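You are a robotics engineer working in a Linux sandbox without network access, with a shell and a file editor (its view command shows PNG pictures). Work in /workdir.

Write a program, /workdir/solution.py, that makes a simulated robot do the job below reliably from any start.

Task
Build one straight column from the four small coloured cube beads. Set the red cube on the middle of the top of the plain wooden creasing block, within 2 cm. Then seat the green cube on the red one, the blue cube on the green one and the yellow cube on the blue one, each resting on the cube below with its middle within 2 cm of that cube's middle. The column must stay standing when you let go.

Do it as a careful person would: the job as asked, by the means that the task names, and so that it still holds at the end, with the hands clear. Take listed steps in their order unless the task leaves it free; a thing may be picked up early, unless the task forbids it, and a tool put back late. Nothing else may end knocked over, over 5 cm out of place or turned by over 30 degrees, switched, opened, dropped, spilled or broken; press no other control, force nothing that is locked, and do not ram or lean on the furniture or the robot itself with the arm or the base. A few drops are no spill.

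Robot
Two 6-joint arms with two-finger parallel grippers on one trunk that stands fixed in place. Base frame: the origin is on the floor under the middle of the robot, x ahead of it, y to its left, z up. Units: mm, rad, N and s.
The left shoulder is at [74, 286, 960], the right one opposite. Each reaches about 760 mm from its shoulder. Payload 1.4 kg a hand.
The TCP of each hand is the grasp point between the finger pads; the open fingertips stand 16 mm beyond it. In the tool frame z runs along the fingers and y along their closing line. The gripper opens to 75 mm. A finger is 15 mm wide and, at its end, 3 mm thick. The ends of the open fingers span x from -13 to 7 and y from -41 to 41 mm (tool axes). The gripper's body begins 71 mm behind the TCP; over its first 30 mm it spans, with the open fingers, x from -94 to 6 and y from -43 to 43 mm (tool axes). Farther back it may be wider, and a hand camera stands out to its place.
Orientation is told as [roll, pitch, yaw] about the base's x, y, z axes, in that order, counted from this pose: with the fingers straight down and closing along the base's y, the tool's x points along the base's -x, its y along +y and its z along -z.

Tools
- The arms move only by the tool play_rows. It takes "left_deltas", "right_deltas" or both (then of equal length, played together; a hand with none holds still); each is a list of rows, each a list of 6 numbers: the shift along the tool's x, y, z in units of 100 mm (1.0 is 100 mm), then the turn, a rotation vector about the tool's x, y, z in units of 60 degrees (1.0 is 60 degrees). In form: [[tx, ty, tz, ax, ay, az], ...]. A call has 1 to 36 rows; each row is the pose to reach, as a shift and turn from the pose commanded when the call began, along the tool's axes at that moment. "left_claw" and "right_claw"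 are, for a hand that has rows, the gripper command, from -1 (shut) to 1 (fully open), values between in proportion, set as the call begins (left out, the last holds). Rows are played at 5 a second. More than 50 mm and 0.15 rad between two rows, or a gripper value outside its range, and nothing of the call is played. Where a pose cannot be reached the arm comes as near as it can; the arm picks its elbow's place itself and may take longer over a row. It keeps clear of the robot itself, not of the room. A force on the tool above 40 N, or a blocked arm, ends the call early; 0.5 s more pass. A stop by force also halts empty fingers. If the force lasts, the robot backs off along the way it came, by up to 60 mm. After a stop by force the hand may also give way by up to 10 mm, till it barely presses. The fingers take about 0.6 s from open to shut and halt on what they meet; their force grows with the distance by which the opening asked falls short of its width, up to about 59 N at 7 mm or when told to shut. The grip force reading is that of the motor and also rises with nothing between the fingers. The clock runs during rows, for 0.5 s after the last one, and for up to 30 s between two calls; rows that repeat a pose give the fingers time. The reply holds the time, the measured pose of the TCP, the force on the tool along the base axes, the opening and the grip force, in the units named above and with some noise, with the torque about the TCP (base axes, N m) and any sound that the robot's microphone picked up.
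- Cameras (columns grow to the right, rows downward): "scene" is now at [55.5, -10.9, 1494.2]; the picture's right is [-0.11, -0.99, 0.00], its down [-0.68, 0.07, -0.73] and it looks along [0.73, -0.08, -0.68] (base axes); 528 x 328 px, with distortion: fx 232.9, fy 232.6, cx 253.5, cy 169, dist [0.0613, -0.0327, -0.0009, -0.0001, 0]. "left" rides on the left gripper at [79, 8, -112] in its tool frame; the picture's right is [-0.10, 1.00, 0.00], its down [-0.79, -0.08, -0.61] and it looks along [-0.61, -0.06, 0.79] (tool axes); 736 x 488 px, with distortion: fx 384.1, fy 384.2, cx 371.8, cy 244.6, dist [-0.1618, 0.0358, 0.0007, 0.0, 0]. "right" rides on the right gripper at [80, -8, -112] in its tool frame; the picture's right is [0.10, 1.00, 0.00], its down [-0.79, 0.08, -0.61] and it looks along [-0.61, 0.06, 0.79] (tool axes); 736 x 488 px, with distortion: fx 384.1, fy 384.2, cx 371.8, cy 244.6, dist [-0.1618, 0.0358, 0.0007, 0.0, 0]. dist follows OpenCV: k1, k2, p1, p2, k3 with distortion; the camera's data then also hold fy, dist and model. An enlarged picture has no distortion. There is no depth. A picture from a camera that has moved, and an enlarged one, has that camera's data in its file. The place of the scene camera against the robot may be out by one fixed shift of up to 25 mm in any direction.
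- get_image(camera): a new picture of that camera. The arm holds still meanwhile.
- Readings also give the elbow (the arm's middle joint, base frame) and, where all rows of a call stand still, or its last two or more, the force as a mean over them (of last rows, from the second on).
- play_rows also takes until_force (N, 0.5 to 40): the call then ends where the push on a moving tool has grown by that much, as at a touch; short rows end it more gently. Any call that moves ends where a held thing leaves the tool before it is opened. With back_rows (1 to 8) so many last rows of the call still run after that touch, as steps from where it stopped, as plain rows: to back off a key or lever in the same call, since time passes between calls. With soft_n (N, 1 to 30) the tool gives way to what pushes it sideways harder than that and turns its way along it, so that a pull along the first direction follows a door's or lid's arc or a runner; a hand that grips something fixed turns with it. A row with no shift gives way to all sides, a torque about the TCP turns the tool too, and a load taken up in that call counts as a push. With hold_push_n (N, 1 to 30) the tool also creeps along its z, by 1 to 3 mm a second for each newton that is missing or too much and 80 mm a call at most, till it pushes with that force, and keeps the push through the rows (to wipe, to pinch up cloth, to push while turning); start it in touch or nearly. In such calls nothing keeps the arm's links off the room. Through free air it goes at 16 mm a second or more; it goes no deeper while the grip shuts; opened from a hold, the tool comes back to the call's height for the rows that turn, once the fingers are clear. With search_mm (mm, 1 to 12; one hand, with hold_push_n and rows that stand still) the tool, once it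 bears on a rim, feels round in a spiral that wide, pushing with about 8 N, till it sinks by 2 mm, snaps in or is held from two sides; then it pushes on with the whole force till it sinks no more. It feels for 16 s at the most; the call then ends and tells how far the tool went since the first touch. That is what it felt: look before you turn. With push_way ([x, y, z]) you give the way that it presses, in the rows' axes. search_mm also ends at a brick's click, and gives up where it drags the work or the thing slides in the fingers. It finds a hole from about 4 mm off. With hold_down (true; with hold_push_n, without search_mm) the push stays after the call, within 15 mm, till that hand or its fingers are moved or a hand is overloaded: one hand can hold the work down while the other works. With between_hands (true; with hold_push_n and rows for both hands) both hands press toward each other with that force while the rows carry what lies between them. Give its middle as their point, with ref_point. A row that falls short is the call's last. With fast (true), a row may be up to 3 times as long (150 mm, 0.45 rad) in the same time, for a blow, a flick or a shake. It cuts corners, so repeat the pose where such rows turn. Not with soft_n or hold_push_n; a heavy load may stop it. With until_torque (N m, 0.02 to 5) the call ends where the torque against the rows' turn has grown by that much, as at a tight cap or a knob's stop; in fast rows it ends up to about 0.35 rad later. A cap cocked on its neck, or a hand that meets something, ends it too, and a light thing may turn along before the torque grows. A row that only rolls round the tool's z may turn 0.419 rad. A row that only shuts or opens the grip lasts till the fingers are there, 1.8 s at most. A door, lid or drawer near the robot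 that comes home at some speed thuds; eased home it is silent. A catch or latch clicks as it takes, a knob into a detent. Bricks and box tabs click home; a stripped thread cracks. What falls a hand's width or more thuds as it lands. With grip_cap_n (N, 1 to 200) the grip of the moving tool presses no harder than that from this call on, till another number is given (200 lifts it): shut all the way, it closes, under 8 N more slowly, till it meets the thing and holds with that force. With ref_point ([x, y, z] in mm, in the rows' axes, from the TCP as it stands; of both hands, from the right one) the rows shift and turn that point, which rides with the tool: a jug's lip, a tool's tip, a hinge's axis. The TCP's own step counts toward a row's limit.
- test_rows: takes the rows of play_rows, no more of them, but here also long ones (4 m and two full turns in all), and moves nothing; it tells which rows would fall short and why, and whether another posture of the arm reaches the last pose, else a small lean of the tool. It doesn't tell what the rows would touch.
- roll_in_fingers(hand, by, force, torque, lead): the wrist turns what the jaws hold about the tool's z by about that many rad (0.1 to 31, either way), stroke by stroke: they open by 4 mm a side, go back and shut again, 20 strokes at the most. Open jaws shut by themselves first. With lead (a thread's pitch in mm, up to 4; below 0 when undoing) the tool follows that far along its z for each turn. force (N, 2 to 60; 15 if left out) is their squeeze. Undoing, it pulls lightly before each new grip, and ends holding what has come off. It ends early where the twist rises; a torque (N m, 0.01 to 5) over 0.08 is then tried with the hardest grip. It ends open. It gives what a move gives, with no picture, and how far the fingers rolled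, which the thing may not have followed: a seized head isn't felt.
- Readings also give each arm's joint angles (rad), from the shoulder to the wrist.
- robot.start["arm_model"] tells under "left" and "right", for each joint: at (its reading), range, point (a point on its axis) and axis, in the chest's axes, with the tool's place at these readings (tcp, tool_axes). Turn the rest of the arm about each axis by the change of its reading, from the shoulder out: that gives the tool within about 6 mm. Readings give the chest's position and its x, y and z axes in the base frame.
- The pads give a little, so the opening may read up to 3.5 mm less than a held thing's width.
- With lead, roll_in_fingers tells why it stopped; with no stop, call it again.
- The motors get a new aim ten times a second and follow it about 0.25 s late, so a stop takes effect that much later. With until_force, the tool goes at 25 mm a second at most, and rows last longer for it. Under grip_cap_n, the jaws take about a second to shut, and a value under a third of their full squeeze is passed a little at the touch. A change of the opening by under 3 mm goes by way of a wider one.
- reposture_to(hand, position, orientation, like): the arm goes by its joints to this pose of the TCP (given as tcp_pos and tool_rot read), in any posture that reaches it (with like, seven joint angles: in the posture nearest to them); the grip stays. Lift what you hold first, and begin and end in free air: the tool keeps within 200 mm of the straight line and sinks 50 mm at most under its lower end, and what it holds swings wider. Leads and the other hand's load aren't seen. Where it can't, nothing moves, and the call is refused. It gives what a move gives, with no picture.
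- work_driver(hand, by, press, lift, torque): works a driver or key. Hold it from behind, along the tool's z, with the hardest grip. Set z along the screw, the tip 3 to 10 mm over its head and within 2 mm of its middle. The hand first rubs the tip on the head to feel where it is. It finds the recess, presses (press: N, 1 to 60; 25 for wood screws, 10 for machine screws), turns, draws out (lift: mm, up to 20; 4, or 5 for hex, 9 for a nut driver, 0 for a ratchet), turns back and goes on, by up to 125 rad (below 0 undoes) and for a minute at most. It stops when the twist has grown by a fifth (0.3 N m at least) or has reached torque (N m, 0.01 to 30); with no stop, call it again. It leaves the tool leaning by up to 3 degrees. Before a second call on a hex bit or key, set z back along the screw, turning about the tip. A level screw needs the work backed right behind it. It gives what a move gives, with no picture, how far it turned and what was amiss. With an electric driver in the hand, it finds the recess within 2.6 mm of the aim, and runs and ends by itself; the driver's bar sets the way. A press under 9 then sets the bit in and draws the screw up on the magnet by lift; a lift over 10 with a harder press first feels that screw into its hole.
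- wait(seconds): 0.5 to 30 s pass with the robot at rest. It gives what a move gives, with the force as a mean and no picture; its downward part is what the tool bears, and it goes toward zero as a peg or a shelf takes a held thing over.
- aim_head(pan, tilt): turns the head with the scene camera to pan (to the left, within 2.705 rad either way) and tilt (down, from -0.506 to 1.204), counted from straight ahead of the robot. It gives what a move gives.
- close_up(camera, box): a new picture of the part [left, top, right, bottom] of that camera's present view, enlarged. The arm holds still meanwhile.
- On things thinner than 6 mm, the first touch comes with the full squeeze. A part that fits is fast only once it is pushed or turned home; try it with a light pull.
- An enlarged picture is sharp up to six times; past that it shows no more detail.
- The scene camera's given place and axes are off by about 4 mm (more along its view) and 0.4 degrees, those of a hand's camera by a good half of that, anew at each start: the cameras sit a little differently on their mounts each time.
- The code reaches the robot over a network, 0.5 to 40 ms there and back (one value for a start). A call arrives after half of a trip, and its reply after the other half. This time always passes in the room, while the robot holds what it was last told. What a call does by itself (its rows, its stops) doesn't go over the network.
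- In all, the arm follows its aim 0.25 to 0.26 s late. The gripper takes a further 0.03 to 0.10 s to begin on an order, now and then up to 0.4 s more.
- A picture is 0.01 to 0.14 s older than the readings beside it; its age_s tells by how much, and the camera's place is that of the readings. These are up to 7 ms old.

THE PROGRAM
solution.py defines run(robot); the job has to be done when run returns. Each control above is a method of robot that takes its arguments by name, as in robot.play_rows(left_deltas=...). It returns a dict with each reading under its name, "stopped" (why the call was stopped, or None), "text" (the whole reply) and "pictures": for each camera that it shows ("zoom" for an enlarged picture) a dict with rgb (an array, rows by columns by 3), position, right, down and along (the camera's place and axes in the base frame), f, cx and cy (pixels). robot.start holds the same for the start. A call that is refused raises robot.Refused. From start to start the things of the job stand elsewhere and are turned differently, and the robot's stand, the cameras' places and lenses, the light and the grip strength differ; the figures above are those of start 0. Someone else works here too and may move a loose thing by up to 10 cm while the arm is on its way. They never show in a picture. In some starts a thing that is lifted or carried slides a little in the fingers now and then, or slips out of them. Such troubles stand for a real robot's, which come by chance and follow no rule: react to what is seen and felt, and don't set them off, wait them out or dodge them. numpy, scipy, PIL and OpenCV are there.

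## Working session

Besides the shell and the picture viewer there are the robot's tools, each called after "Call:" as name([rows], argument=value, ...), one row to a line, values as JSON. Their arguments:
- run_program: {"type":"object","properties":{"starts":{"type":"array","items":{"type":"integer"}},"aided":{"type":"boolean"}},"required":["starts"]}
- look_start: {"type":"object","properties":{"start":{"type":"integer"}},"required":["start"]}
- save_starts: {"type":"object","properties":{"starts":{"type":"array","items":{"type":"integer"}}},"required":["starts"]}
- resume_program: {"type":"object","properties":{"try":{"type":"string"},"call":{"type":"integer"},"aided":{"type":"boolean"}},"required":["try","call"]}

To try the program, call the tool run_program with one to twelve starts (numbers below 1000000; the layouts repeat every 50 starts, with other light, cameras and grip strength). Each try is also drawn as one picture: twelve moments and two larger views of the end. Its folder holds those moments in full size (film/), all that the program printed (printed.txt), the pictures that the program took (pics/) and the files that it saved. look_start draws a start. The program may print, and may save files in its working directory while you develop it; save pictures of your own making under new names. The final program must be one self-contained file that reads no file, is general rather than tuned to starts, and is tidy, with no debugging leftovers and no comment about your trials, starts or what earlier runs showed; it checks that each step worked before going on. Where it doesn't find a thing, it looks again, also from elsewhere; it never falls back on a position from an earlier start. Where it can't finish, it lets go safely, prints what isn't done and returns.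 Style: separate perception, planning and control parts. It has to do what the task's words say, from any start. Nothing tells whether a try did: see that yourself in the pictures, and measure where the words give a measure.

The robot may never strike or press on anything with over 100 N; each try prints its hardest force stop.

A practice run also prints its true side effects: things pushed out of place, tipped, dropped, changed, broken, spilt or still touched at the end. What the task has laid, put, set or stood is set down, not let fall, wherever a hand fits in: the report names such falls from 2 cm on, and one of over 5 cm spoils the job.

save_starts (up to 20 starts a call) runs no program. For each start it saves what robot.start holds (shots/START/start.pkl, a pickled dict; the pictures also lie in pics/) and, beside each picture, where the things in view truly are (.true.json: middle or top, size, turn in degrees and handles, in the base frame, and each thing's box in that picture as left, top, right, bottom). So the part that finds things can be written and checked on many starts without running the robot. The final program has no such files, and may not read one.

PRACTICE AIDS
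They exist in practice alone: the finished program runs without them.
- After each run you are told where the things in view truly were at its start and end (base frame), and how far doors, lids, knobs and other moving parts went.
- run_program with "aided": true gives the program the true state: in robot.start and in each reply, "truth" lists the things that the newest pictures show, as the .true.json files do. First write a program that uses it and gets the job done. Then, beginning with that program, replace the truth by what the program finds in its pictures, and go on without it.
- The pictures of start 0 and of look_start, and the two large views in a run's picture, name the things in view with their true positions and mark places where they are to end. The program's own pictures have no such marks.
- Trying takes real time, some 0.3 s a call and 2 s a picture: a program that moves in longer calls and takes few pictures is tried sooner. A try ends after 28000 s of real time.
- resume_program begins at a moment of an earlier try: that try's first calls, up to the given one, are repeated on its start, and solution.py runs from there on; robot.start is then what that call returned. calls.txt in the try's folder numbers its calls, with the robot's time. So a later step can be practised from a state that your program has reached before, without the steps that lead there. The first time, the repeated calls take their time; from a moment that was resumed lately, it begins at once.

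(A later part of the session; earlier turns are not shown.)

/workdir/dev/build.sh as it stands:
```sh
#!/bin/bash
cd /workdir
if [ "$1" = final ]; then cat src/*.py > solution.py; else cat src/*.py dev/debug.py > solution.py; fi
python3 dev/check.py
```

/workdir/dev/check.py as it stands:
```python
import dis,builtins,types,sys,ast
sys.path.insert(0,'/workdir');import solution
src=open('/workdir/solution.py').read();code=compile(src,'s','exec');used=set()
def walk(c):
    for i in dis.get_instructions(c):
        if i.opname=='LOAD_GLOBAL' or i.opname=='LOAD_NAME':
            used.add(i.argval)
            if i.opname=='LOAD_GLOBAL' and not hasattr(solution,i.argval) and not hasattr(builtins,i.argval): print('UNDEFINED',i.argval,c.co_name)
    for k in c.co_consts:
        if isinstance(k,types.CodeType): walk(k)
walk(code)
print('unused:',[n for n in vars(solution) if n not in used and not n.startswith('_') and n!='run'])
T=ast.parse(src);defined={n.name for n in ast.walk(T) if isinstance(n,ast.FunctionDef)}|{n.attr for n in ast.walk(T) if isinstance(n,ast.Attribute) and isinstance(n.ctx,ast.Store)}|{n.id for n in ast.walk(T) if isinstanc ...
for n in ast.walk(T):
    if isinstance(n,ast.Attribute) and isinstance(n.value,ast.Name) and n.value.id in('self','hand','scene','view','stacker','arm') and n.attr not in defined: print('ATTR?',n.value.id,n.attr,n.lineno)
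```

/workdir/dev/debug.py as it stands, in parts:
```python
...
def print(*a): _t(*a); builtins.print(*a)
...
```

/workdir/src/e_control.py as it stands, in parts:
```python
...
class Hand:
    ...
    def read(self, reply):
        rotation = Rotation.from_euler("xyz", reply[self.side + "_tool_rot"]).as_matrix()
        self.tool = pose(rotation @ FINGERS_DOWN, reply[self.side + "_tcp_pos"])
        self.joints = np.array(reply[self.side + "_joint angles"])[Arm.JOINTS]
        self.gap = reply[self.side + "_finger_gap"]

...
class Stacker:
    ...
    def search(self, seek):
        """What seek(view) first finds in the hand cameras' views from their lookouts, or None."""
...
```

```bash
cd /workdir && grep -H "NOTE" runs/041_*/trace.txt | cut -c1-250; for s in 47 172; do echo == $s; grep "SURVEY" runs/041_start$s/trace.txt | cut -c1-200; done; grep -n "wood" runs/041_start47/trace.txt | head -4 | cut -c1-170; python3 - <<'E'
import glob,re,numpy as np
for f in sorted(glob.glob('/workdir/runs/041*/trace.txt')):
    L=open(f).read().split('\n'); out=[]
    for i,l in enumerate(L):
        if re.match(r'  (left|right) n2 ',l) and re.match(r'  (left|right) n[47] ',L[i+1]):
            mv=np.array(re.search(r'moved \[(.*?)\]',l).group(1).split(),float); out.append((round(float(np.linalg.norm(mv)),1),float(re.search(r'ang (\S+)',l).group(1))))
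    print(f.split('/')[-2],out,[' '.join(l.split()[1:]) for l in L if l.startswith('seated')])
E
```

```text
runs/041_start97/trace.txt:NOTE call 182 ["right hand out of reach, approached as far as the arm can: row 12 (row 12: the arm would meet the robot's body; short by 6.0 mm and 0.07 rad)"]
runs/041_start97/trace.txt:NOTE call 183 ["right hand out of reach, approached as far as the arm can: row 2 (row 2: the arm would meet the robot's body; short by 7.0 mm and 0.087 rad)"]
== 47
SURVEY#0 block [ 357.3 -110. ] 101 column 0 [] loose {'red': [287.0, -36.0, 746.0], 'green': [522.0, 30.0, 746.0], 'blue': [371.0, -180.0, 746.0], 'yellow': [423.0, -28.0, 746.0]}
SURVEY#25 block [413.6 -98.9] 101 column 1 [array([414.6, -99.9])] loose {'green': [522.0, 30.0, 746.0], 'blue': [371.0, -180.0, 746.0], 'yellow': [423.0, -28.0, 746.0]}
SURVEY#67 block [413.6 -99. ] 101 column 2 [array([ 415.4, -100.2])] loose {'blue': [371.0, -180.0, 746.0], 'yellow': [423.0, -28.0, 746.0]}
SURVEY#92 block [413.5 -99. ] 102 column 3 [array([416. , -98.9])] loose {'yellow': [423.0, -28.0, 746.0]}
SURVEY#135 block [413.6 -99. ] 102 column 4 [array([413.6, -98.6])] loose {}
== 172
SURVEY#0 block [514.3 -71. ] -69 column 0 [] loose {'red': [487.0, 156.0, 746.0], 'green': [696.0, -30.0, 746.0], 'blue': [460.0, -212.0, 746.0], 'yellow': [712.0, -71.0, 746.0]}
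SURVEY#27 block [514.3 -71. ] -70 column 1 [array([515. , -70.3])] loose {'green': [696.0, -30.0, 746.0], 'blue': [460.0, -212.0, 746.0], 'yellow': [712.0, -71.0, 746.0]}
SURVEY#78 block [509.5 -72.7] -72 column 2 [array([510.6, -72.2])] loose {'blue': [460.0, -212.0, 746.0], 'yellow': [712.0, -71.0, 746.0]}
SURVEY#110 block [509.6 -72.7] -72 column 3 [array([511.5, -71.5])] loose {'yellow': [712.0, -71.0, 746.0]}
SURVEY#136 block [509.6 -72.7] -72 column 4 [array([511. , -73.1])] loose {}
39:    fit#11 wood k-1 sup 0.94 at [413.2 -98.8 766.7] d [55.9 11.1  0.8] tilt [-5.4 -0.2] drot [ 0.2 -5.4 -0.8] f600
40:    fit#12 wood k-1 sup 0.92 at [415.  -98.7 766.9] d [1.8 0.1 0.2] tilt [-0.3 -0.3] drot [0.  5.1 1.1] f1609
43:    fit#14 wood k-1 sup 0.83 at [415.5 -98.6 762.9] d [ 0.5  0.1 -4. ] tilt [-0.6 -0.4] drot [ 0.2 -0.3  0.2] f1198
47:    fit#16 wood k-1 sup 0.88 at [414.7 -98.7 763.1] d [-0.8 -0.1  0.2] tilt [-0.5 -0.3] drot [-0.1  0.1 -0.1] f1145
041_start114 [(0.9, 0.002), (0.4, 0.001), (3.8, 0.007), (1.1, 0.004), (0.4, 0.0), (0.9, 0.001), (0.9, 0.002), (1.0, 0.002)] ['red [-0.9 -0.4 0.4]', 'green [0. 0.3 0.1]', 'blue [-1. 0.2 -0. ]', 'yellow [ 1.1 -0.4 0.1]']
041_start133 [(1.0, 0.003), (1.1, 0.002), (1.0, 0.002), (0.9, 0.003), (0.5, 0.003), (0.9, 0.003), (2.9, 0.005), (0.5, 0.004)] ['red [-0.5 -0.6 0.9]', 'green [-1.8 -1.3 0.7]', 'blue [1.3 1.2 0.8]', 'yellow [-1.6 -1.6 1. ]']
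041_start147 [(1.8, 0.002), (1.3, 0.002), (0.7, 0.001), (1.6, 0.003), (0.9, 0.005), (0.8, 0.0), (0.5, 0.001), (0.9, 0.002)] ['red [ 0.7 -0.8 0.5]', 'green [0.2 1.6 0.5]', 'blue [-0.2 -1.4 0.6]', 'yellow [-0.5 1. 0.1]']
041_start172 [(1.2, 0.002), (1.2, 0.001), (0.9, 0.003), (1.0, 0.002), (0.9, 0.001), (0.5, 0.002), (2.1, 0.005), (1.7, 0.004)] ['red [-0.2 1.9 0.2]', 'green [-1.2 -0.5 0.5]', 'blue [-0.1 0.4 1.2]', 'yellow [-0.9 -1.9 0.2]']
041_start47 [(0.7, 0.002), (0.9, 0.001), (0.7, 0.001), (2.0, 0.002), (1.3, 0.004), (0.5, 0.002), (2.9, 0.004), (2.6, 0.004)] ['red [-1.5 -0.4 1.1]', 'green [ 0.2 -0.5 -0.1]', 'blue [0.1 0.9 0.6]', 'yellow [-0.9 -1.2 -0.3]']
041_start96 [(0.6, 0.002), (1.0, 0.001), (0.6, 0.002), (0.8, 0.001), (0.8, 0.002), (1.0, 0.002), (1.5, 0.001), (0.7, 0.002)] ['red [-0.5 -0.6 0.5]', 'green [-0.4 0.4 0. ]', 'blue [-0.7 -0.1 -0.2]', 'yellow [ 1.2 0.4 -0.1]']
041_start97 [(0.7, 0.003), (1.0, 0.003), (0.8, 0.003), (0.8, 0.002), (0.8, 0.001), (1.5, 0.009), (0.9, 0.003), (1.5, 0.003)] ['red [ 1. -0.7 0.5]', 'green [-0.9 -0.5 -0.4]', 'blue [-0.1 -1.6 0.5]', 'yellow [-1.7 1.4 0.4]']
041_start98 [(1.2, 0.003), (1.1, 0.001), (1.8, 0.004), (1.6, 0.001), (1.2, 0.001), (1.0, 0.002), (0.6, 0.003), (1.5, 0.002)] ['red [-0.4 -0.3 0.3]', 'green [-1.5 -0.4 0.5]', 'blue [-0.3 0.3 0.3]', 'yellow [ 0.2 -1.4 0.2]']
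```

```bash
cd /workdir && dev/build.sh final && diff dev/solution_10of10.py solution.py; awk 'length>110' solution.py | wc -l; grep -c "open(\|pickle\|truth" solution.py; ls runs | sed 's/.*start//' | sort -n | uniq | tail -5; ls shots | sort -n | tail -3
```

```text
unused: []
964,965c964,965
<         if reply["stopped"]:
<             self.command = self.tool
---
>         if reply["stopped"] or "out of reach" in reply["text"]:
>             self.command = self.tool    # the robot drops the part of a command that it did not carry out
991c991
<             if np.linalg.norm((self.aim - self.grip)[:3, 3]) < 40.0:
---
>             if np.linalg.norm((goal - self.grip)[:3, 3]) < 40.0:
0
0
134
136
138
147
172
37
38
39
```

Call:
run_program(starts=[1003,1008,1011,1016,1021,1027,1031,1035,1041,1047])

```text
start 1003: the program ran to its end; ended at 294 s after 276 calls; force stops 0; side effects: none; picture: runs/042_start1003/film.png
truly, at the start (base frame, mm): bead middle [396.0, -61.0, 746.0], turned -74.0 degrees; creasing block middle [476.0, -132.0, 752.0], turned -152.0 degrees; bead middle [337.0, -149.0, 746.0], turned -145.0 degrees; bead middle [410.0, -222.0, 746.0], turned 106.0 degrees; folded note middle [371.0, 580.0, 744.0]; pencil middle [629.0, 439.0, 827.0], turned -89.0 degrees; colored pencil middle [629.0, 423.0, 827.0], turned -91.0 degrees; colored pencil middle [629.0, 431.0, 826.0], turned -90.0 degrees; pencil pot middle [611.0, 431.0, 788.0], turned -90.0 degrees; eraser middle [613.0, 387.0, 749.0], turned -34.0 degrees; tape spool middle [633.0, 339.0, 784.0], turned -20.0 degrees; tape roll middle [629.0, 340.0, 783.0], turned -20.0 degrees; pen cap middle [596.0, 309.0, 745.0], turned -158.0 degrees; rubber stamp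 middle [470.0, -13.0, 777.0], turned -82.0 degrees; tape dispenser middle [632.0, 338.0, 768.0], turned -20.0 degrees; black pen middle [618.0, 254.0, 745.0], turned -158.0 degrees
truly, at the end (base frame, mm): bead middle [479.0, -135.0, 770.0], turned -62.0 degrees; creasing block middle [476.0, -132.0, 752.0], turned -152.0 degrees; bead middle [479.0, -137.0, 782.0], turned 118.0 degrees; bead middle [481.0, -135.0, 794.0], turned -153.0 degrees; bead middle [479.0, -136.0, 806.0], turned 118.0 degrees; folded note middle [371.0, 580.0, 744.0]; colored pencil middle [629.0, 423.0, 827.0], turned -91.0 degrees; colored pencil middle [629.0, 431.0, 826.0], turned -90.0 degrees; pencil middle [629.0, 439.0, 827.0], turned -89.0 degrees; pencil pot middle [611.0, 431.0, 788.0], turned -90.0 degrees; tape spool middle [633.0, 339.0, 784.0], turned -20.0 degrees; tape roll middle [629.0, 340.0, 783.0], turned -20.0 degrees; eraser middle [613.0, 387.0, 749.0], turned -34.0 degrees; pen cap middle [596.0, 309.0, 745.0], turned -158.0 degrees; tape dispenser middle [632.0, 338.0, 768.0], turned -20.0 degrees; sticker tin lid middle [695.0, -272.0, 868.0], turned -80.0 degrees
truly, parts that move: top desk pedestal drawer slides from 0 (shut) to 325 (open) mm: 0 at the start, 0 to 0 on the way, 0 at the end; ink pad lid turns from 0 (shut) to 178 (open) degrees: 178 at the start, 178 to 178 on the way, 178 at the end
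The column of four beads stands on the block.

start 1008: the program ran to its end; ended at 303 s after 270 calls; force stops 0; side effects: none; picture: runs/042_start1008/film.png
truly, at the start (base frame, mm): bead middle [473.0, 242.0, 746.0], turned -82.0 degrees; creasing block middle [482.0, 16.0, 752.0], turned 171.0 degrees; bead middle [427.0, -71.0, 746.0], turned -65.0 degrees; bead middle [515.0, 107.0, 746.0], turned -12.0 degrees; folded note middle [421.0, 580.0, 744.0]; rubber stamp middle [520.0, 299.0, 777.0], turned -82.0 degrees
truly, at the end (base frame, mm): bead middle [482.0, 11.0, 770.0], turned -107.0 degrees; creasing block middle [482.0, 16.0, 752.0], turned 171.0 degrees; bead middle [481.0, 11.0, 782.0], turned 66.0 degrees; bead middle [482.0, 10.0, 794.0], turned -28.0 degrees; bead middle [481.0, 11.0, 806.0], turned -28.0 degrees; rubber stamp middle [520.0, 299.0, 777.0], turned -82.0 degrees; folded note middle [421.0, 580.0, 744.0]; colored pencil middle [679.0, 423.0, 827.0], turned -91.0 degrees; colored pencil middle [679.0, 431.0, 826.0], turned -90.0 degrees; pencil middle [679.0, 439.0, 827.0], turned -89.0 degrees; pencil pot middle [661.0, 431.0, 788.0], turned -90.0 degrees; tape spool middle [683.0, 339.0, 784.0], turned -20.0 degrees; eraser middle [663.0, 387.0, 749.0], turned -34.0 degrees; tape roll middle [679.0, 340.0, 783.0], turned -20.0 degrees; pen cap middle [646.0, 309.0, 745.0], turned -158.0 degrees; tape dispenser middle [682.0, 338.0, 768.0], turned -20.0 degrees
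truly, parts that move: ink pad lid turns from 0 (shut) to 178 (open) degrees: 178 at the start, 178 to 178 on the way, 178 at the end; top desk pedestal drawer slides from 0 (shut) to 325 (open) mm: 0 at the start, 0 to 0 on the way, 0 at the end; middle desk pedestal drawer slides from 0 (shut) to 325 (open) mm: 0 at the start, 0 to 0 on the way, 0 at the end
The column of four beads stands on the block.

start 1011: the program ran to its end; ended at 270 s after 256 calls; force stops 0; side effects: none; picture: runs/042_start1011/film.png
truly, at the start (base frame, mm): bead middle [331.0, 214.0, 746.0], turned -102.0 degrees; creasing block middle [365.0, 57.0, 752.0], turned 128.0 degrees; bead middle [492.0, 102.0, 746.0], turned 59.0 degrees; bead middle [426.0, -137.0, 746.0], turned -141.0 degrees; bead middle [528.0, -43.0, 746.0], turned 24.0 degrees; rubber stamp middle [470.0, 213.0, 777.0], turned -82.0 degrees; ink pad middle [604.0, 90.0, 746.0], turned -90.0 degrees; pen cap middle [596.0, 309.0, 745.0], turned -158.0 degrees; black pen middle [618.0, 254.0, 745.0], turned -158.0 degrees; tape spool middle [633.0, 339.0, 784.0], turned -20.0 degrees; tape roll middle [629.0, 340.0, 783.0], turned -20.0 degrees; tape dispenser middle [632.0, 338.0, 768.0], turned -20.0 degrees; colored pencil middle [629.0, 423.0, 827.0], turned -91.0 degrees; eraser middle [613.0, 387.0, 749.0], turned -34.0 degrees; colored pencil middle [629.0, 431.0, 826.0], turned -90.0 degrees; pencil middle [629.0, 439.0, 827.0], turned -89.0 degrees
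truly, at the end (base frame, mm): bead middle [363.0, 55.0, 770.0], turned -142.0 degrees; creasing block middle [365.0, 57.0, 752.0], turned 128.0 degrees; bead middle [363.0, 55.0, 782.0], turned 38.0 degrees; bead middle [362.0, 54.0, 794.0], turned -141.0 degrees; bead middle [362.0, 54.0, 806.0], turned 38.0 degrees; folded note middle [371.0, 580.0, 744.0]; rubber stamp middle [470.0, 213.0, 777.0], turned -82.0 degrees; colored pencil middle [629.0, 423.0, 827.0], turned -91.0 degrees; colored pencil middle [629.0, 431.0, 826.0], turned -90.0 degrees; pencil middle [629.0, 439.0, 827.0], turned -89.0 degrees; pencil pot middle [611.0, 431.0, 788.0], turned -90.0 degrees; tape spool middle [633.0, 339.0, 784.0], turned -20.0 degrees; tape roll middle [629.0, 340.0, 783.0], turned -20.0 degrees; eraser middle [613.0, 387.0, 749.0], turned -34.0 degrees; pen cap middle [596.0, 309.0, 745.0], turned -158.0 degrees; tape dispenser middle [632.0, 338.0, 768.0], turned -20.0 degrees
truly, parts that move: top desk pedestal drawer slides from 0 (shut) to 325 (open) mm: 0 at the start, 0 to 0 on the way, 0 at the end; ink pad lid turns from 0 (shut) to 178 (open) degrees: 178 at the start, 178 to 178 on the way, 178 at the end
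The column of four beads stands on the block.

start 1016: the program ran to its end; ended at 320 s after 285 calls; force stops 0; side effects: none; picture: runs/042_start1016/film.png
truly, at the start (base frame, mm): bead middle [368.0, -19.0, 746.0], turned 69.0 degrees; creasing block middle [431.0, -189.0, 752.0], turned -61.0 degrees; bead middle [427.0, -45.0, 746.0], turned -94.0 degrees; bead middle [292.0, -166.0, 746.0], turned 178.0 degrees; bead middle [375.0, -234.0, 746.0], turned -24.0 degrees; folded note middle [371.0, 580.0, 744.0]; colored pencil middle [629.0, 423.0, 827.0], turned -91.0 degrees; pencil middle [629.0, 439.0, 827.0], turned -89.0 degrees; colored pencil middle [629.0, 431.0, 826.0], turned -90.0 degrees; pencil pot middle [611.0, 431.0, 788.0], turned -90.0 degrees; eraser middle [613.0, 387.0, 749.0], turned -34.0 degrees; tape spool middle [633.0, 339.0, 784.0], turned -20.0 degrees; tape roll middle [629.0, 340.0, 783.0], turned -20.0 degrees; pen cap middle [596.0, 309.0, 745.0], turned -158.0 degrees; tape dispenser middle [632.0, 338.0, 768.0], turned -20.0 degrees; black pen middle [618.0, 254.0, 745.0], turned -158.0 degrees
truly, at the end (base frame, mm): bead middle [435.0, -190.0, 770.0], turned 37.0 degrees; creasing block middle [431.0, -189.0, 752.0], turned -61.0 degrees; bead middle [435.0, -189.0, 782.0], turned -61.0 degrees; bead middle [436.0, -188.0, 794.0], turned -143.0 degrees; bead middle [436.0, -190.0, 806.0], turned 29.0 degrees; folded note middle [371.0, 580.0, 744.0]; colored pencil middle [629.0, 423.0, 827.0], turned -91.0 degrees; pencil middle [629.0, 439.0, 827.0], turned -89.0 degrees; colored pencil middle [629.0, 431.0, 826.0], turned -90.0 degrees; pencil pot middle [611.0, 431.0,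 788.0], turned -90.0 degrees; tape spool middle [633.0, 339.0, 784.0], turned -20.0 degrees; tape roll middle [629.0, 340.0, 783.0], turned -20.0 degrees; eraser middle [613.0, 387.0, 749.0], turned -34.0 degrees; pen cap middle [596.0, 309.0, 745.0], turned -158.0 degrees; tape dispenser middle [632.0, 338.0, 768.0], turned -20.0 degrees; sticker tin lid middle [695.0, -272.0, 868.0], turned -80.0 degrees
truly, parts that move: top desk pedestal drawer slides from 0 (shut) to 325 (open) mm: 0 at the start, 0 to 0 on the way, 0 at the end; ink pad lid turns from 0 (shut) to 178 (open) degrees: 178 at the start, 178 to 178 on the way, 178 at the end; middle desk pedestal drawer slides from 0 (shut) to 325 (open) mm: 0 at the start, 0 to 0 on the way, 0 at the end
The column of four beads stands on the block.

start 1021: the program ran to its end; ended at 311 s after 297 calls; force stops 0; side effects: none; picture: runs/042_start1021/film.png
truly, at the start (base frame, mm): bead middle [342.0, 91.0, 746.0], turned 37.0 degrees; creasing block middle [418.0, -141.0, 752.0], turned -128.0 degrees; bead middle [509.0, 57.0, 746.0], turned -11.0 degrees; bead middle [511.0, -171.0, 746.0], turned -29.0 degrees; bead middle [608.0, -192.0, 746.0], turned 73.0 degrees; rubber stamp middle [552.0, 70.0, 777.0], turned -82.0 degrees; sticker tin lid middle [745.0, -322.0, 868.0], turned -80.0 degrees; glue stick cap middle [765.0, -240.0, 822.0], turned -80.0 degrees; sticker tin middle [745.0, -322.0, 800.0], turned -80.0 degrees
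truly, at the end (base frame, mm): bead middle [421.0, -144.0, 770.0], turned 44.0 degrees; creasing block middle [418.0, -141.0, 752.0], turned -128.0 degrees; bead middle [421.0, -143.0, 782.0], turned -45.0 degrees; bead middle [421.0, -144.0, 794.0], turned -53.0 degrees; bead middle [420.0, -143.0, 806.0], turned 127.0 degrees; folded note middle [421.0, 530.0, 744.0]; pencil middle [679.0, 390.0, 827.0], turned -89.0 degrees; colored pencil middle [679.0, 373.0, 827.0], turned -91.0 degrees; colored pencil middle [679.0, 381.0, 826.0], turned -90.0 degrees; pencil pot middle [661.0, 381.0, 788.0], turned -90.0 degrees; eraser middle [663.0, 337.0, 749.0], turned -34.0 degrees; tape spool middle [683.0, 289.0, 784.0], turned -20.0 degrees; tape roll middle [679.0, 290.0, 783.0], turned -20.0 degrees; pen cap middle [646.0, 259.0, 745.0], turned -158.0 degrees; sticker tin lid middle [745.0, -322.0, 868.0], turned -80.0 degrees; tape dispenser middle [682.0, 289.0, 768.0], turned -20.0 degrees
truly, parts that move: top desk pedestal drawer slides from 0 (shut) to 325 (open) mm: 0 at the start, 0 to 0 on the way, 0 at the end; ink pad lid turns from 0 (shut) to 178 (open) degrees: 178 at the start, 178 to 178 on the way, 178 at the end
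The column of four beads stands on the block.

start 1027: the program ran to its end; ended at 292 s after 275 calls; force stops 0; side effects: none; picture: runs/042_start1027/film.png
truly, at the start (base frame, mm): bead middle [308.0, 15.0, 746.0], turned -58.0 degrees; creasing block middle [379.0, -214.0, 752.0], turned 98.0 degrees; bead middle [518.0, -22.0, 746.0], turned 3.0 degrees; bead middle [283.0, -142.0, 746.0], turned -123.0 degrees; bead middle [472.0, -108.0, 746.0], turned -154.0 degrees; rubber stamp middle [470.0, 46.0, 777.0], turned -82.0 degrees; ink pad middle [604.0, 140.0, 746.0], turned -90.0 degrees; paste tub middle [670.0, 20.0, 755.0], turned -90.0 degrees; sticker tin lid middle [695.0, -222.0, 868.0], turned -80.0 degrees; ink pad lid middle [679.0, 140.0, 743.0], turned to 178.0 degrees (shut 0.0, open 178.0); top desk pedestal drawer middle [428.0, 50.0, 522.0], slid to 0.0 (shut 0.0, open 325.0); black pen middle [618.0, 304.0, 745.0], turned -158.0 degrees; paste tub lid middle [692.0, -65.0, 743.0], turned -90.0 degrees; sticker tin middle [695.0, -222.0, 800.0], turned -80.0 degrees; pen cap middle [596.0, 359.0, 745.0], turned -158.0 degrees; glue stick cap middle [715.0, -140.0, 822.0], turned -80.0 degrees
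truly, at the end (base frame, mm): bead middle [376.0, -216.0, 770.0], turned -83.0 degrees; creasing block middle [379.0, -214.0, 752.0], turned 98.0 degrees; bead middle [377.0, -215.0, 782.0], turned 8.0 degrees; bead middle [377.0, -215.0, 794.0], turned -172.0 degrees; bead middle [378.0, -215.0, 806.0], turned -173.0 degrees; colored pencil middle [629.0, 473.0, 827.0], turned -91.0 degrees; folded note middle [371.0, 630.0, 744.0]; colored pencil middle [629.0, 481.0, 826.0], turned -90.0 degrees; pencil middle [629.0, 489.0, 827.0], turned -89.0 degrees; pencil pot middle [611.0, 481.0, 788.0], turned -90.0 degrees; tape spool middle [633.0, 389.0, 784.0], turned -20.0 degrees; pen cap middle [596.0, 359.0, 745.0], turned -158.0 degrees; tape roll middle [629.0, 390.0, 783.0], turned -20.0 degrees; eraser middle [613.0, 437.0, 749.0], turned -34.0 degrees; tape dispenser middle [632.0, 388.0, 768.0], turned -20.0 degrees; black pen middle [618.0, 304.0, 745.0], turned -158.0 degrees
truly, parts that move: ink pad lid turns from 0 (shut) to 178 (open) degrees: 178 at the start, 178 to 178 on the way, 178 at the end; top desk pedestal drawer slides from 0 (shut) to 325 (open) mm: 0 at the start, 0 to 0 on the way, 0 at the end
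The column of four beads stands on the block.

start 1031: the program ran to its end; ended at 325 s after 301 calls; force stops 0; side effects: none; picture: runs/042_start1031/film.png
truly, at the start (base frame, mm): bead middle [364.0, 218.0, 746.0], turned 12.0 degrees; creasing block middle [412.0, 146.0, 752.0], turned -162.0 degrees; bead middle [592.0, 227.0, 746.0], turned -151.0 degrees; bead middle [490.0, -102.0, 746.0], turned -9.0 degrees; bead middle [555.0, 181.0, 746.0], turned -132.0 degrees; rubber stamp middle [520.0, 246.0, 777.0], turned -82.0 degrees; folded note middle [421.0, 580.0, 744.0]; pen cap middle [646.0, 309.0, 745.0], turned -158.0 degrees; tape spool middle [683.0, 339.0, 784.0], turned -20.0 degrees; tape roll middle [679.0, 340.0, 783.0], turned -20.0 degrees; colored pencil middle [679.0, 423.0, 827.0], turned -91.0 degrees
truly, at the end (base frame, mm): bead middle [413.0, 143.0, 770.0], turned 11.0 degrees; creasing block middle [412.0, 146.0, 752.0], turned -162.0 degrees; bead middle [412.0, 144.0, 782.0], turned -177.0 degrees; bead middle [412.0, 143.0, 794.0], turned 85.0 degrees; bead middle [411.0, 144.0, 806.0], turned 169.0 degrees; folded note middle [421.0, 580.0, 744.0]; rubber stamp middle [520.0, 246.0, 777.0], turned -82.0 degrees; colored pencil middle [679.0, 423.0, 827.0], turned -91.0 degrees; colored pencil middle [679.0, 431.0, 826.0], turned -90.0 degrees; pencil middle [679.0, 440.0, 827.0], turned -89.0 degrees; pencil pot middle [661.0, 431.0, 788.0], turned -90.0 degrees; pen cap middle [646.0, 309.0, 745.0], turned -158.0 degrees; eraser middle [663.0, 387.0, 749.0], turned -34.0 degrees; tape spool middle [683.0, 339.0, 784.0], turned -20.0 degrees; tape roll middle [679.0, 340.0, 783.0],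 turned -20.0 degrees; tape dispenser middle [682.0, 339.0, 768.0], turned -20.0 degrees
truly, parts that move: top desk pedestal drawer slides from 0 (shut) to 325 (open) mm: 0 at the start, 0 to 0 on the way, 0 at the end; ink pad lid turns from 0 (shut) to 178 (open) degrees: 178 at the start, 178 to 178 on the way, 178 at the end
The column of four beads stands on the block.

start 1035: the program ran to its end; ended at 348 s after 336 calls; force stops 0; side effects: none; picture: runs/042_start1035/film.png
truly, at the start (base frame, mm): bead middle [446.0, 232.0, 746.0], turned -128.0 degrees; creasing block middle [466.0, 48.0, 752.0], turned 151.0 degrees; bead middle [448.0, 154.0, 746.0], turned -42.0 degrees; bead middle [393.0, 190.0, 746.0], turned -107.0 degrees; bead middle [596.0, -24.0, 746.0], turned -58.0 degrees; rubber stamp middle [520.0, 292.0, 777.0], turned -82.0 degrees; ink pad middle [654.0, 90.0, 746.0], turned -90.0 degrees; pen cap middle [646.0, 309.0, 745.0], turned -158.0 degrees; paste tub middle [720.0, -30.0, 755.0], turned -90.0 degrees; folded note middle [421.0, 580.0, 744.0]; top desk pedestal drawer middle [478.0, 0.0, 522.0], slid to 0.0 (shut 0.0, open 325.0); black pen middle [668.0, 254.0, 745.0], turned -158.0 degrees; tape spool middle [683.0, 339.0, 784.0], turned -20.0 degrees; tape roll middle [679.0, 340.0, 783.0], turned -20.0 degrees; colored pencil middle [679.0, 423.0, 827.0], turned -91.0 degrees; colored pencil middle [679.0, 431.0, 826.0], turned -90.0 degrees
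truly, at the end (base frame, mm): bead middle [462.0, 45.0, 770.0], turned 151.0 degrees; creasing block middle [466.0, 48.0, 752.0], turned 151.0 degrees; bead middle [465.0, 44.0, 782.0], turned -28.0 degrees; bead middle [464.0, 44.0, 794.0], turned -118.0 degrees; bead middle [464.0, 45.0, 806.0], turned -37.0 degrees; rubber stamp middle [520.0, 292.0, 777.0], turned -82.0 degrees; folded note middle [421.0, 580.0, 744.0]; colored pencil middle [679.0, 423.0, 827.0], turned -91.0 degrees; colored pencil middle [679.0, 431.0, 826.0], turned -90.0 degrees; pencil middle [679.0, 439.0, 827.0], turned -89.0 degrees; pencil pot middle [661.0, 431.0, 788.0], turned -90.0 degrees; eraser middle [663.0, 387.0, 749.0], turned -34.0 degrees; tape spool middle [683.0, 339.0, 784.0], turned -20.0 degrees; tape roll middle [679.0, 340.0, 783.0], turned -20.0 degrees; pen cap middle [646.0, 309.0, 745.0], turned -158.0 degrees; tape dispenser middle [682.0, 338.0, 768.0], turned -20.0 degrees
truly, parts that move: top desk pedestal drawer slides from 0 (shut) to 325 (open) mm: 0 at the start, 0 to 0 on the way, 0 at the end; ink pad lid turns from 0 (shut) to 178 (open) degrees: 178 at the start, 178 to 178 on the way, 178 at the end
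The column of four beads stands on the block.

start 1041: the program ran to its end; ended at 298 s after 268 calls; force stops 0; side effects: none; picture: runs/042_start1041/film.png
truly, at the start (base frame, mm): bead middle [452.0, 231.0, 746.0], turned 133.0 degrees; creasing block middle [405.0, 145.0, 752.0], turned 68.0 degrees; bead middle [424.0, 216.0, 746.0], turned -9.0 degrees; bead middle [456.0, 42.0, 746.0], turned -177.0 degrees; bead middle [549.0, -9.0, 746.0], turned 139.0 degrees; rubber stamp middle [520.0, 222.0, 777.0], turned -82.0 degrees; pen cap middle [646.0, 359.0, 745.0], turned -158.0 degrees; black pen middle [668.0, 304.0, 745.0], turned -158.0 degrees; ink pad middle [654.0, 140.0, 746.0], turned -90.0 degrees; tape spool middle [683.0, 389.0, 784.0], turned -20.0 degrees; tape roll middle [679.0, 390.0, 783.0], turned -20.0 degrees; tape dispenser middle [682.0, 388.0, 768.0], turned -20.0 degrees; colored pencil middle [679.0, 473.0, 827.0], turned -91.0 degrees; paste tub middle [720.0, 20.0, 755.0], turned -90.0 degrees; folded note middle [421.0, 630.0, 744.0]; eraser middle [663.0, 437.0, 749.0], turned -34.0 degrees
truly, at the end (base frame, mm): bead middle [402.0, 147.0, 770.0], turned 158.0 degrees; creasing block middle [405.0, 145.0, 752.0], turned 68.0 degrees; bead middle [401.0, 148.0, 782.0], turned -22.0 degrees; bead middle [402.0, 147.0, 794.0], turned 158.0 degrees; bead middle [402.0, 148.0, 806.0], turned 157.0 degrees; rubber stamp middle [520.0, 222.0, 777.0], turned -82.0 degrees; folded note middle [421.0, 630.0, 744.0]; colored pencil middle [679.0, 473.0, 827.0], turned -91.0 degrees; colored pencil middle [679.0, 481.0, 826.0], turned -90.0 degrees; pencil middle [679.0, 489.0, 827.0], turned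 -89.0 degrees; pencil pot middle [661.0, 481.0, 788.0], turned -90.0 degrees; pen cap middle [646.0, 359.0, 745.0], turned -158.0 degrees; tape spool middle [683.0, 389.0, 784.0], turned -20.0 degrees; tape roll middle [679.0, 390.0, 783.0], turned -20.0 degrees; eraser middle [663.0, 437.0, 749.0], turned -34.0 degrees; tape dispenser middle [682.0, 388.0, 768.0], turned -20.0 degrees
truly, parts that move: ink pad lid turns from 0 (shut) to 178 (open) degrees: 178 at the start, 178 to 178 on the way, 178 at the end; top desk pedestal drawer slides from 0 (shut) to 325 (open) mm: 0 at the start, 0 to 0 on the way, 0 at the end
The column of four beads stands on the block.

start 1047: the program ran to its end; ended at 293 s after 265 calls; force stops 0; side effects: none; picture: runs/042_start1047/film.png
truly, at the start (base frame, mm): bead middle [281.0, -44.0, 746.0], turned 91.0 degrees; creasing block middle [346.0, -118.0, 752.0], turned -78.0 degrees; bead middle [511.0, 21.0, 746.0], turned -8.0 degrees; bead middle [363.0, -185.0, 746.0], turned -102.0 degrees; bead middle [414.0, -37.0, 746.0], turned -17.0 degrees; rubber stamp middle [400.0, 120.0, 777.0], turned -82.0 degrees; sticker tin lid middle [695.0, -272.0, 868.0], turned -80.0 degrees; glue stick cap middle [715.0, -190.0, 822.0], turned -80.0 degrees; sticker tin middle [695.0, -272.0, 800.0], turned -80.0 degrees; ink pad middle [604.0, 90.0, 746.0], turned -90.0 degrees; glue stick middle [715.0, -190.0, 785.0], turned -80.0 degrees; paste tub lid middle [692.0, -115.0, 743.0], turned -90.0 degrees; paste tub middle [670.0, -30.0, 755.0], turned -90.0 degrees
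truly, at the end (base frame, mm): bead middle [350.0, -118.0, 770.0], turned 109.0 degrees; creasing block middle [346.0, -118.0, 752.0], turned -78.0 degrees; bead middle [351.0, -118.0, 782.0], turned -63.0 degrees; bead middle [350.0, -118.0, 794.0], turned -153.0 degrees; bead middle [352.0, -118.0, 806.0], turned -62.0 degrees; folded note middle [371.0, 580.0, 744.0]; colored pencil middle [629.0, 423.0, 827.0], turned -91.0 degrees; colored pencil middle [629.0, 431.0, 826.0], turned -90.0 degrees; pencil middle [629.0, 439.0, 827.0], turned -89.0 degrees; pencil pot middle [611.0, 431.0, 788.0], turned -90.0 degrees; rubber stamp middle [400.0, 120.0, 777.0], turned -82.0 degrees; tape spool middle [633.0, 339.0, 784.0], turned -20.0 degrees; tape roll middle [629.0, 340.0, 783.0], turned -20.0 degrees; eraser middle [613.0, 387.0, 749.0], turned -34.0 degrees; pen cap middle [596.0, 309.0, 745.0], turned -158.0 degrees; tape dispenser middle [632.0, 338.0, 768.0], turned -20.0 degrees
truly, parts that move: top desk pedestal drawer slides from 0 (shut) to 325 (open) mm: 0 at the start, 0 to 0 on the way, 0 at the end; ink pad lid turns from 0 (shut) to 178 (open) degrees: 178 at the start, 178 to 178 on the way, 178 at the end; middle desk pedestal drawer slides from 0 (shut) to 325 (open) mm: 0 at the start, 0 to 0 on the way, 0 at the end
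The column of four beads stands on the block.
```

```bash
cd /workdir && rm -f dev/v.png && python3 - <<'E'
import glob,os,cv2,numpy as np
tiles=[]
for s in [1003, 1008, 1011, 1016, 1021, 1027, 1031, 1035, 1041, 1047]:
    fs=sorted(glob.glob(f'runs/042_start{s}/pics/*.png'),key=lambda f:int(os.path.basename(f).split('_')[0]))
    k=max(i for i,f in enumerate(fs) if f.endswith('scene.png'))
    im=cv2.resize(cv2.imread(fs[k-1]),(330,219))
    cv2.putText(im,str(s),(5,22),0,0.7,(255,255,255),2); tiles.append(im)
cv2.imwrite('dev/v.png',np.vstack([np.hstack(tiles[i:i+5]) for i in (0,5)]))
E
cmp solution.py runs/042_start1047/solution.py && echo "solution.py is the version that was run"; cat runs/042_*/printed.txt | sort | uniq -c
```

```text
solution.py is the version that was run
     10 The column of four beads stands on the block.
```

View /workdir/dev/v.png

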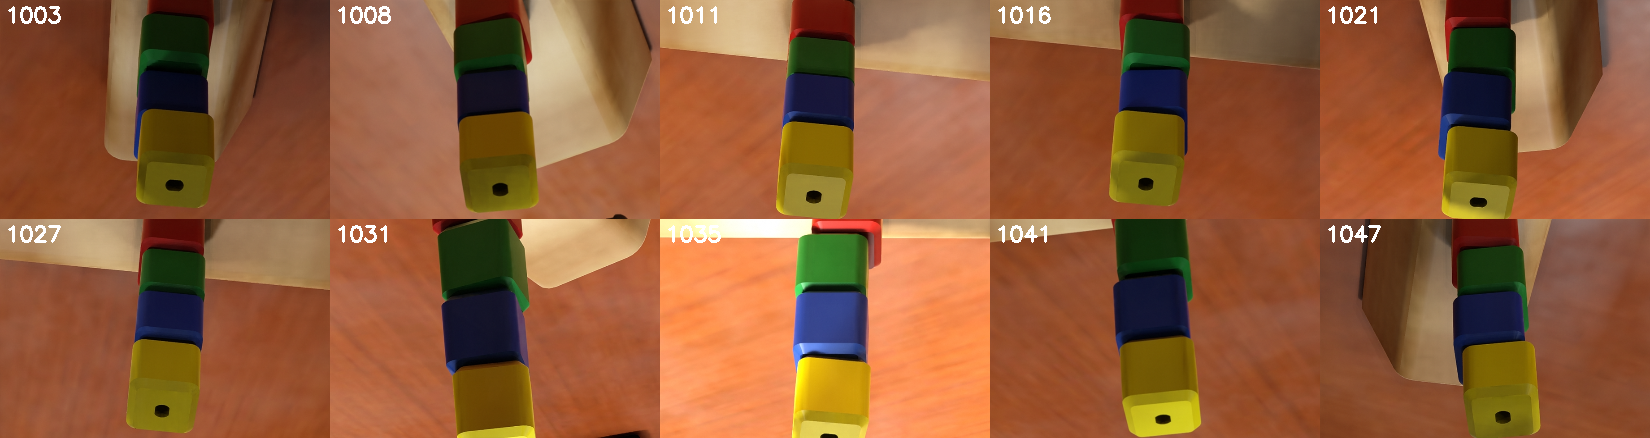

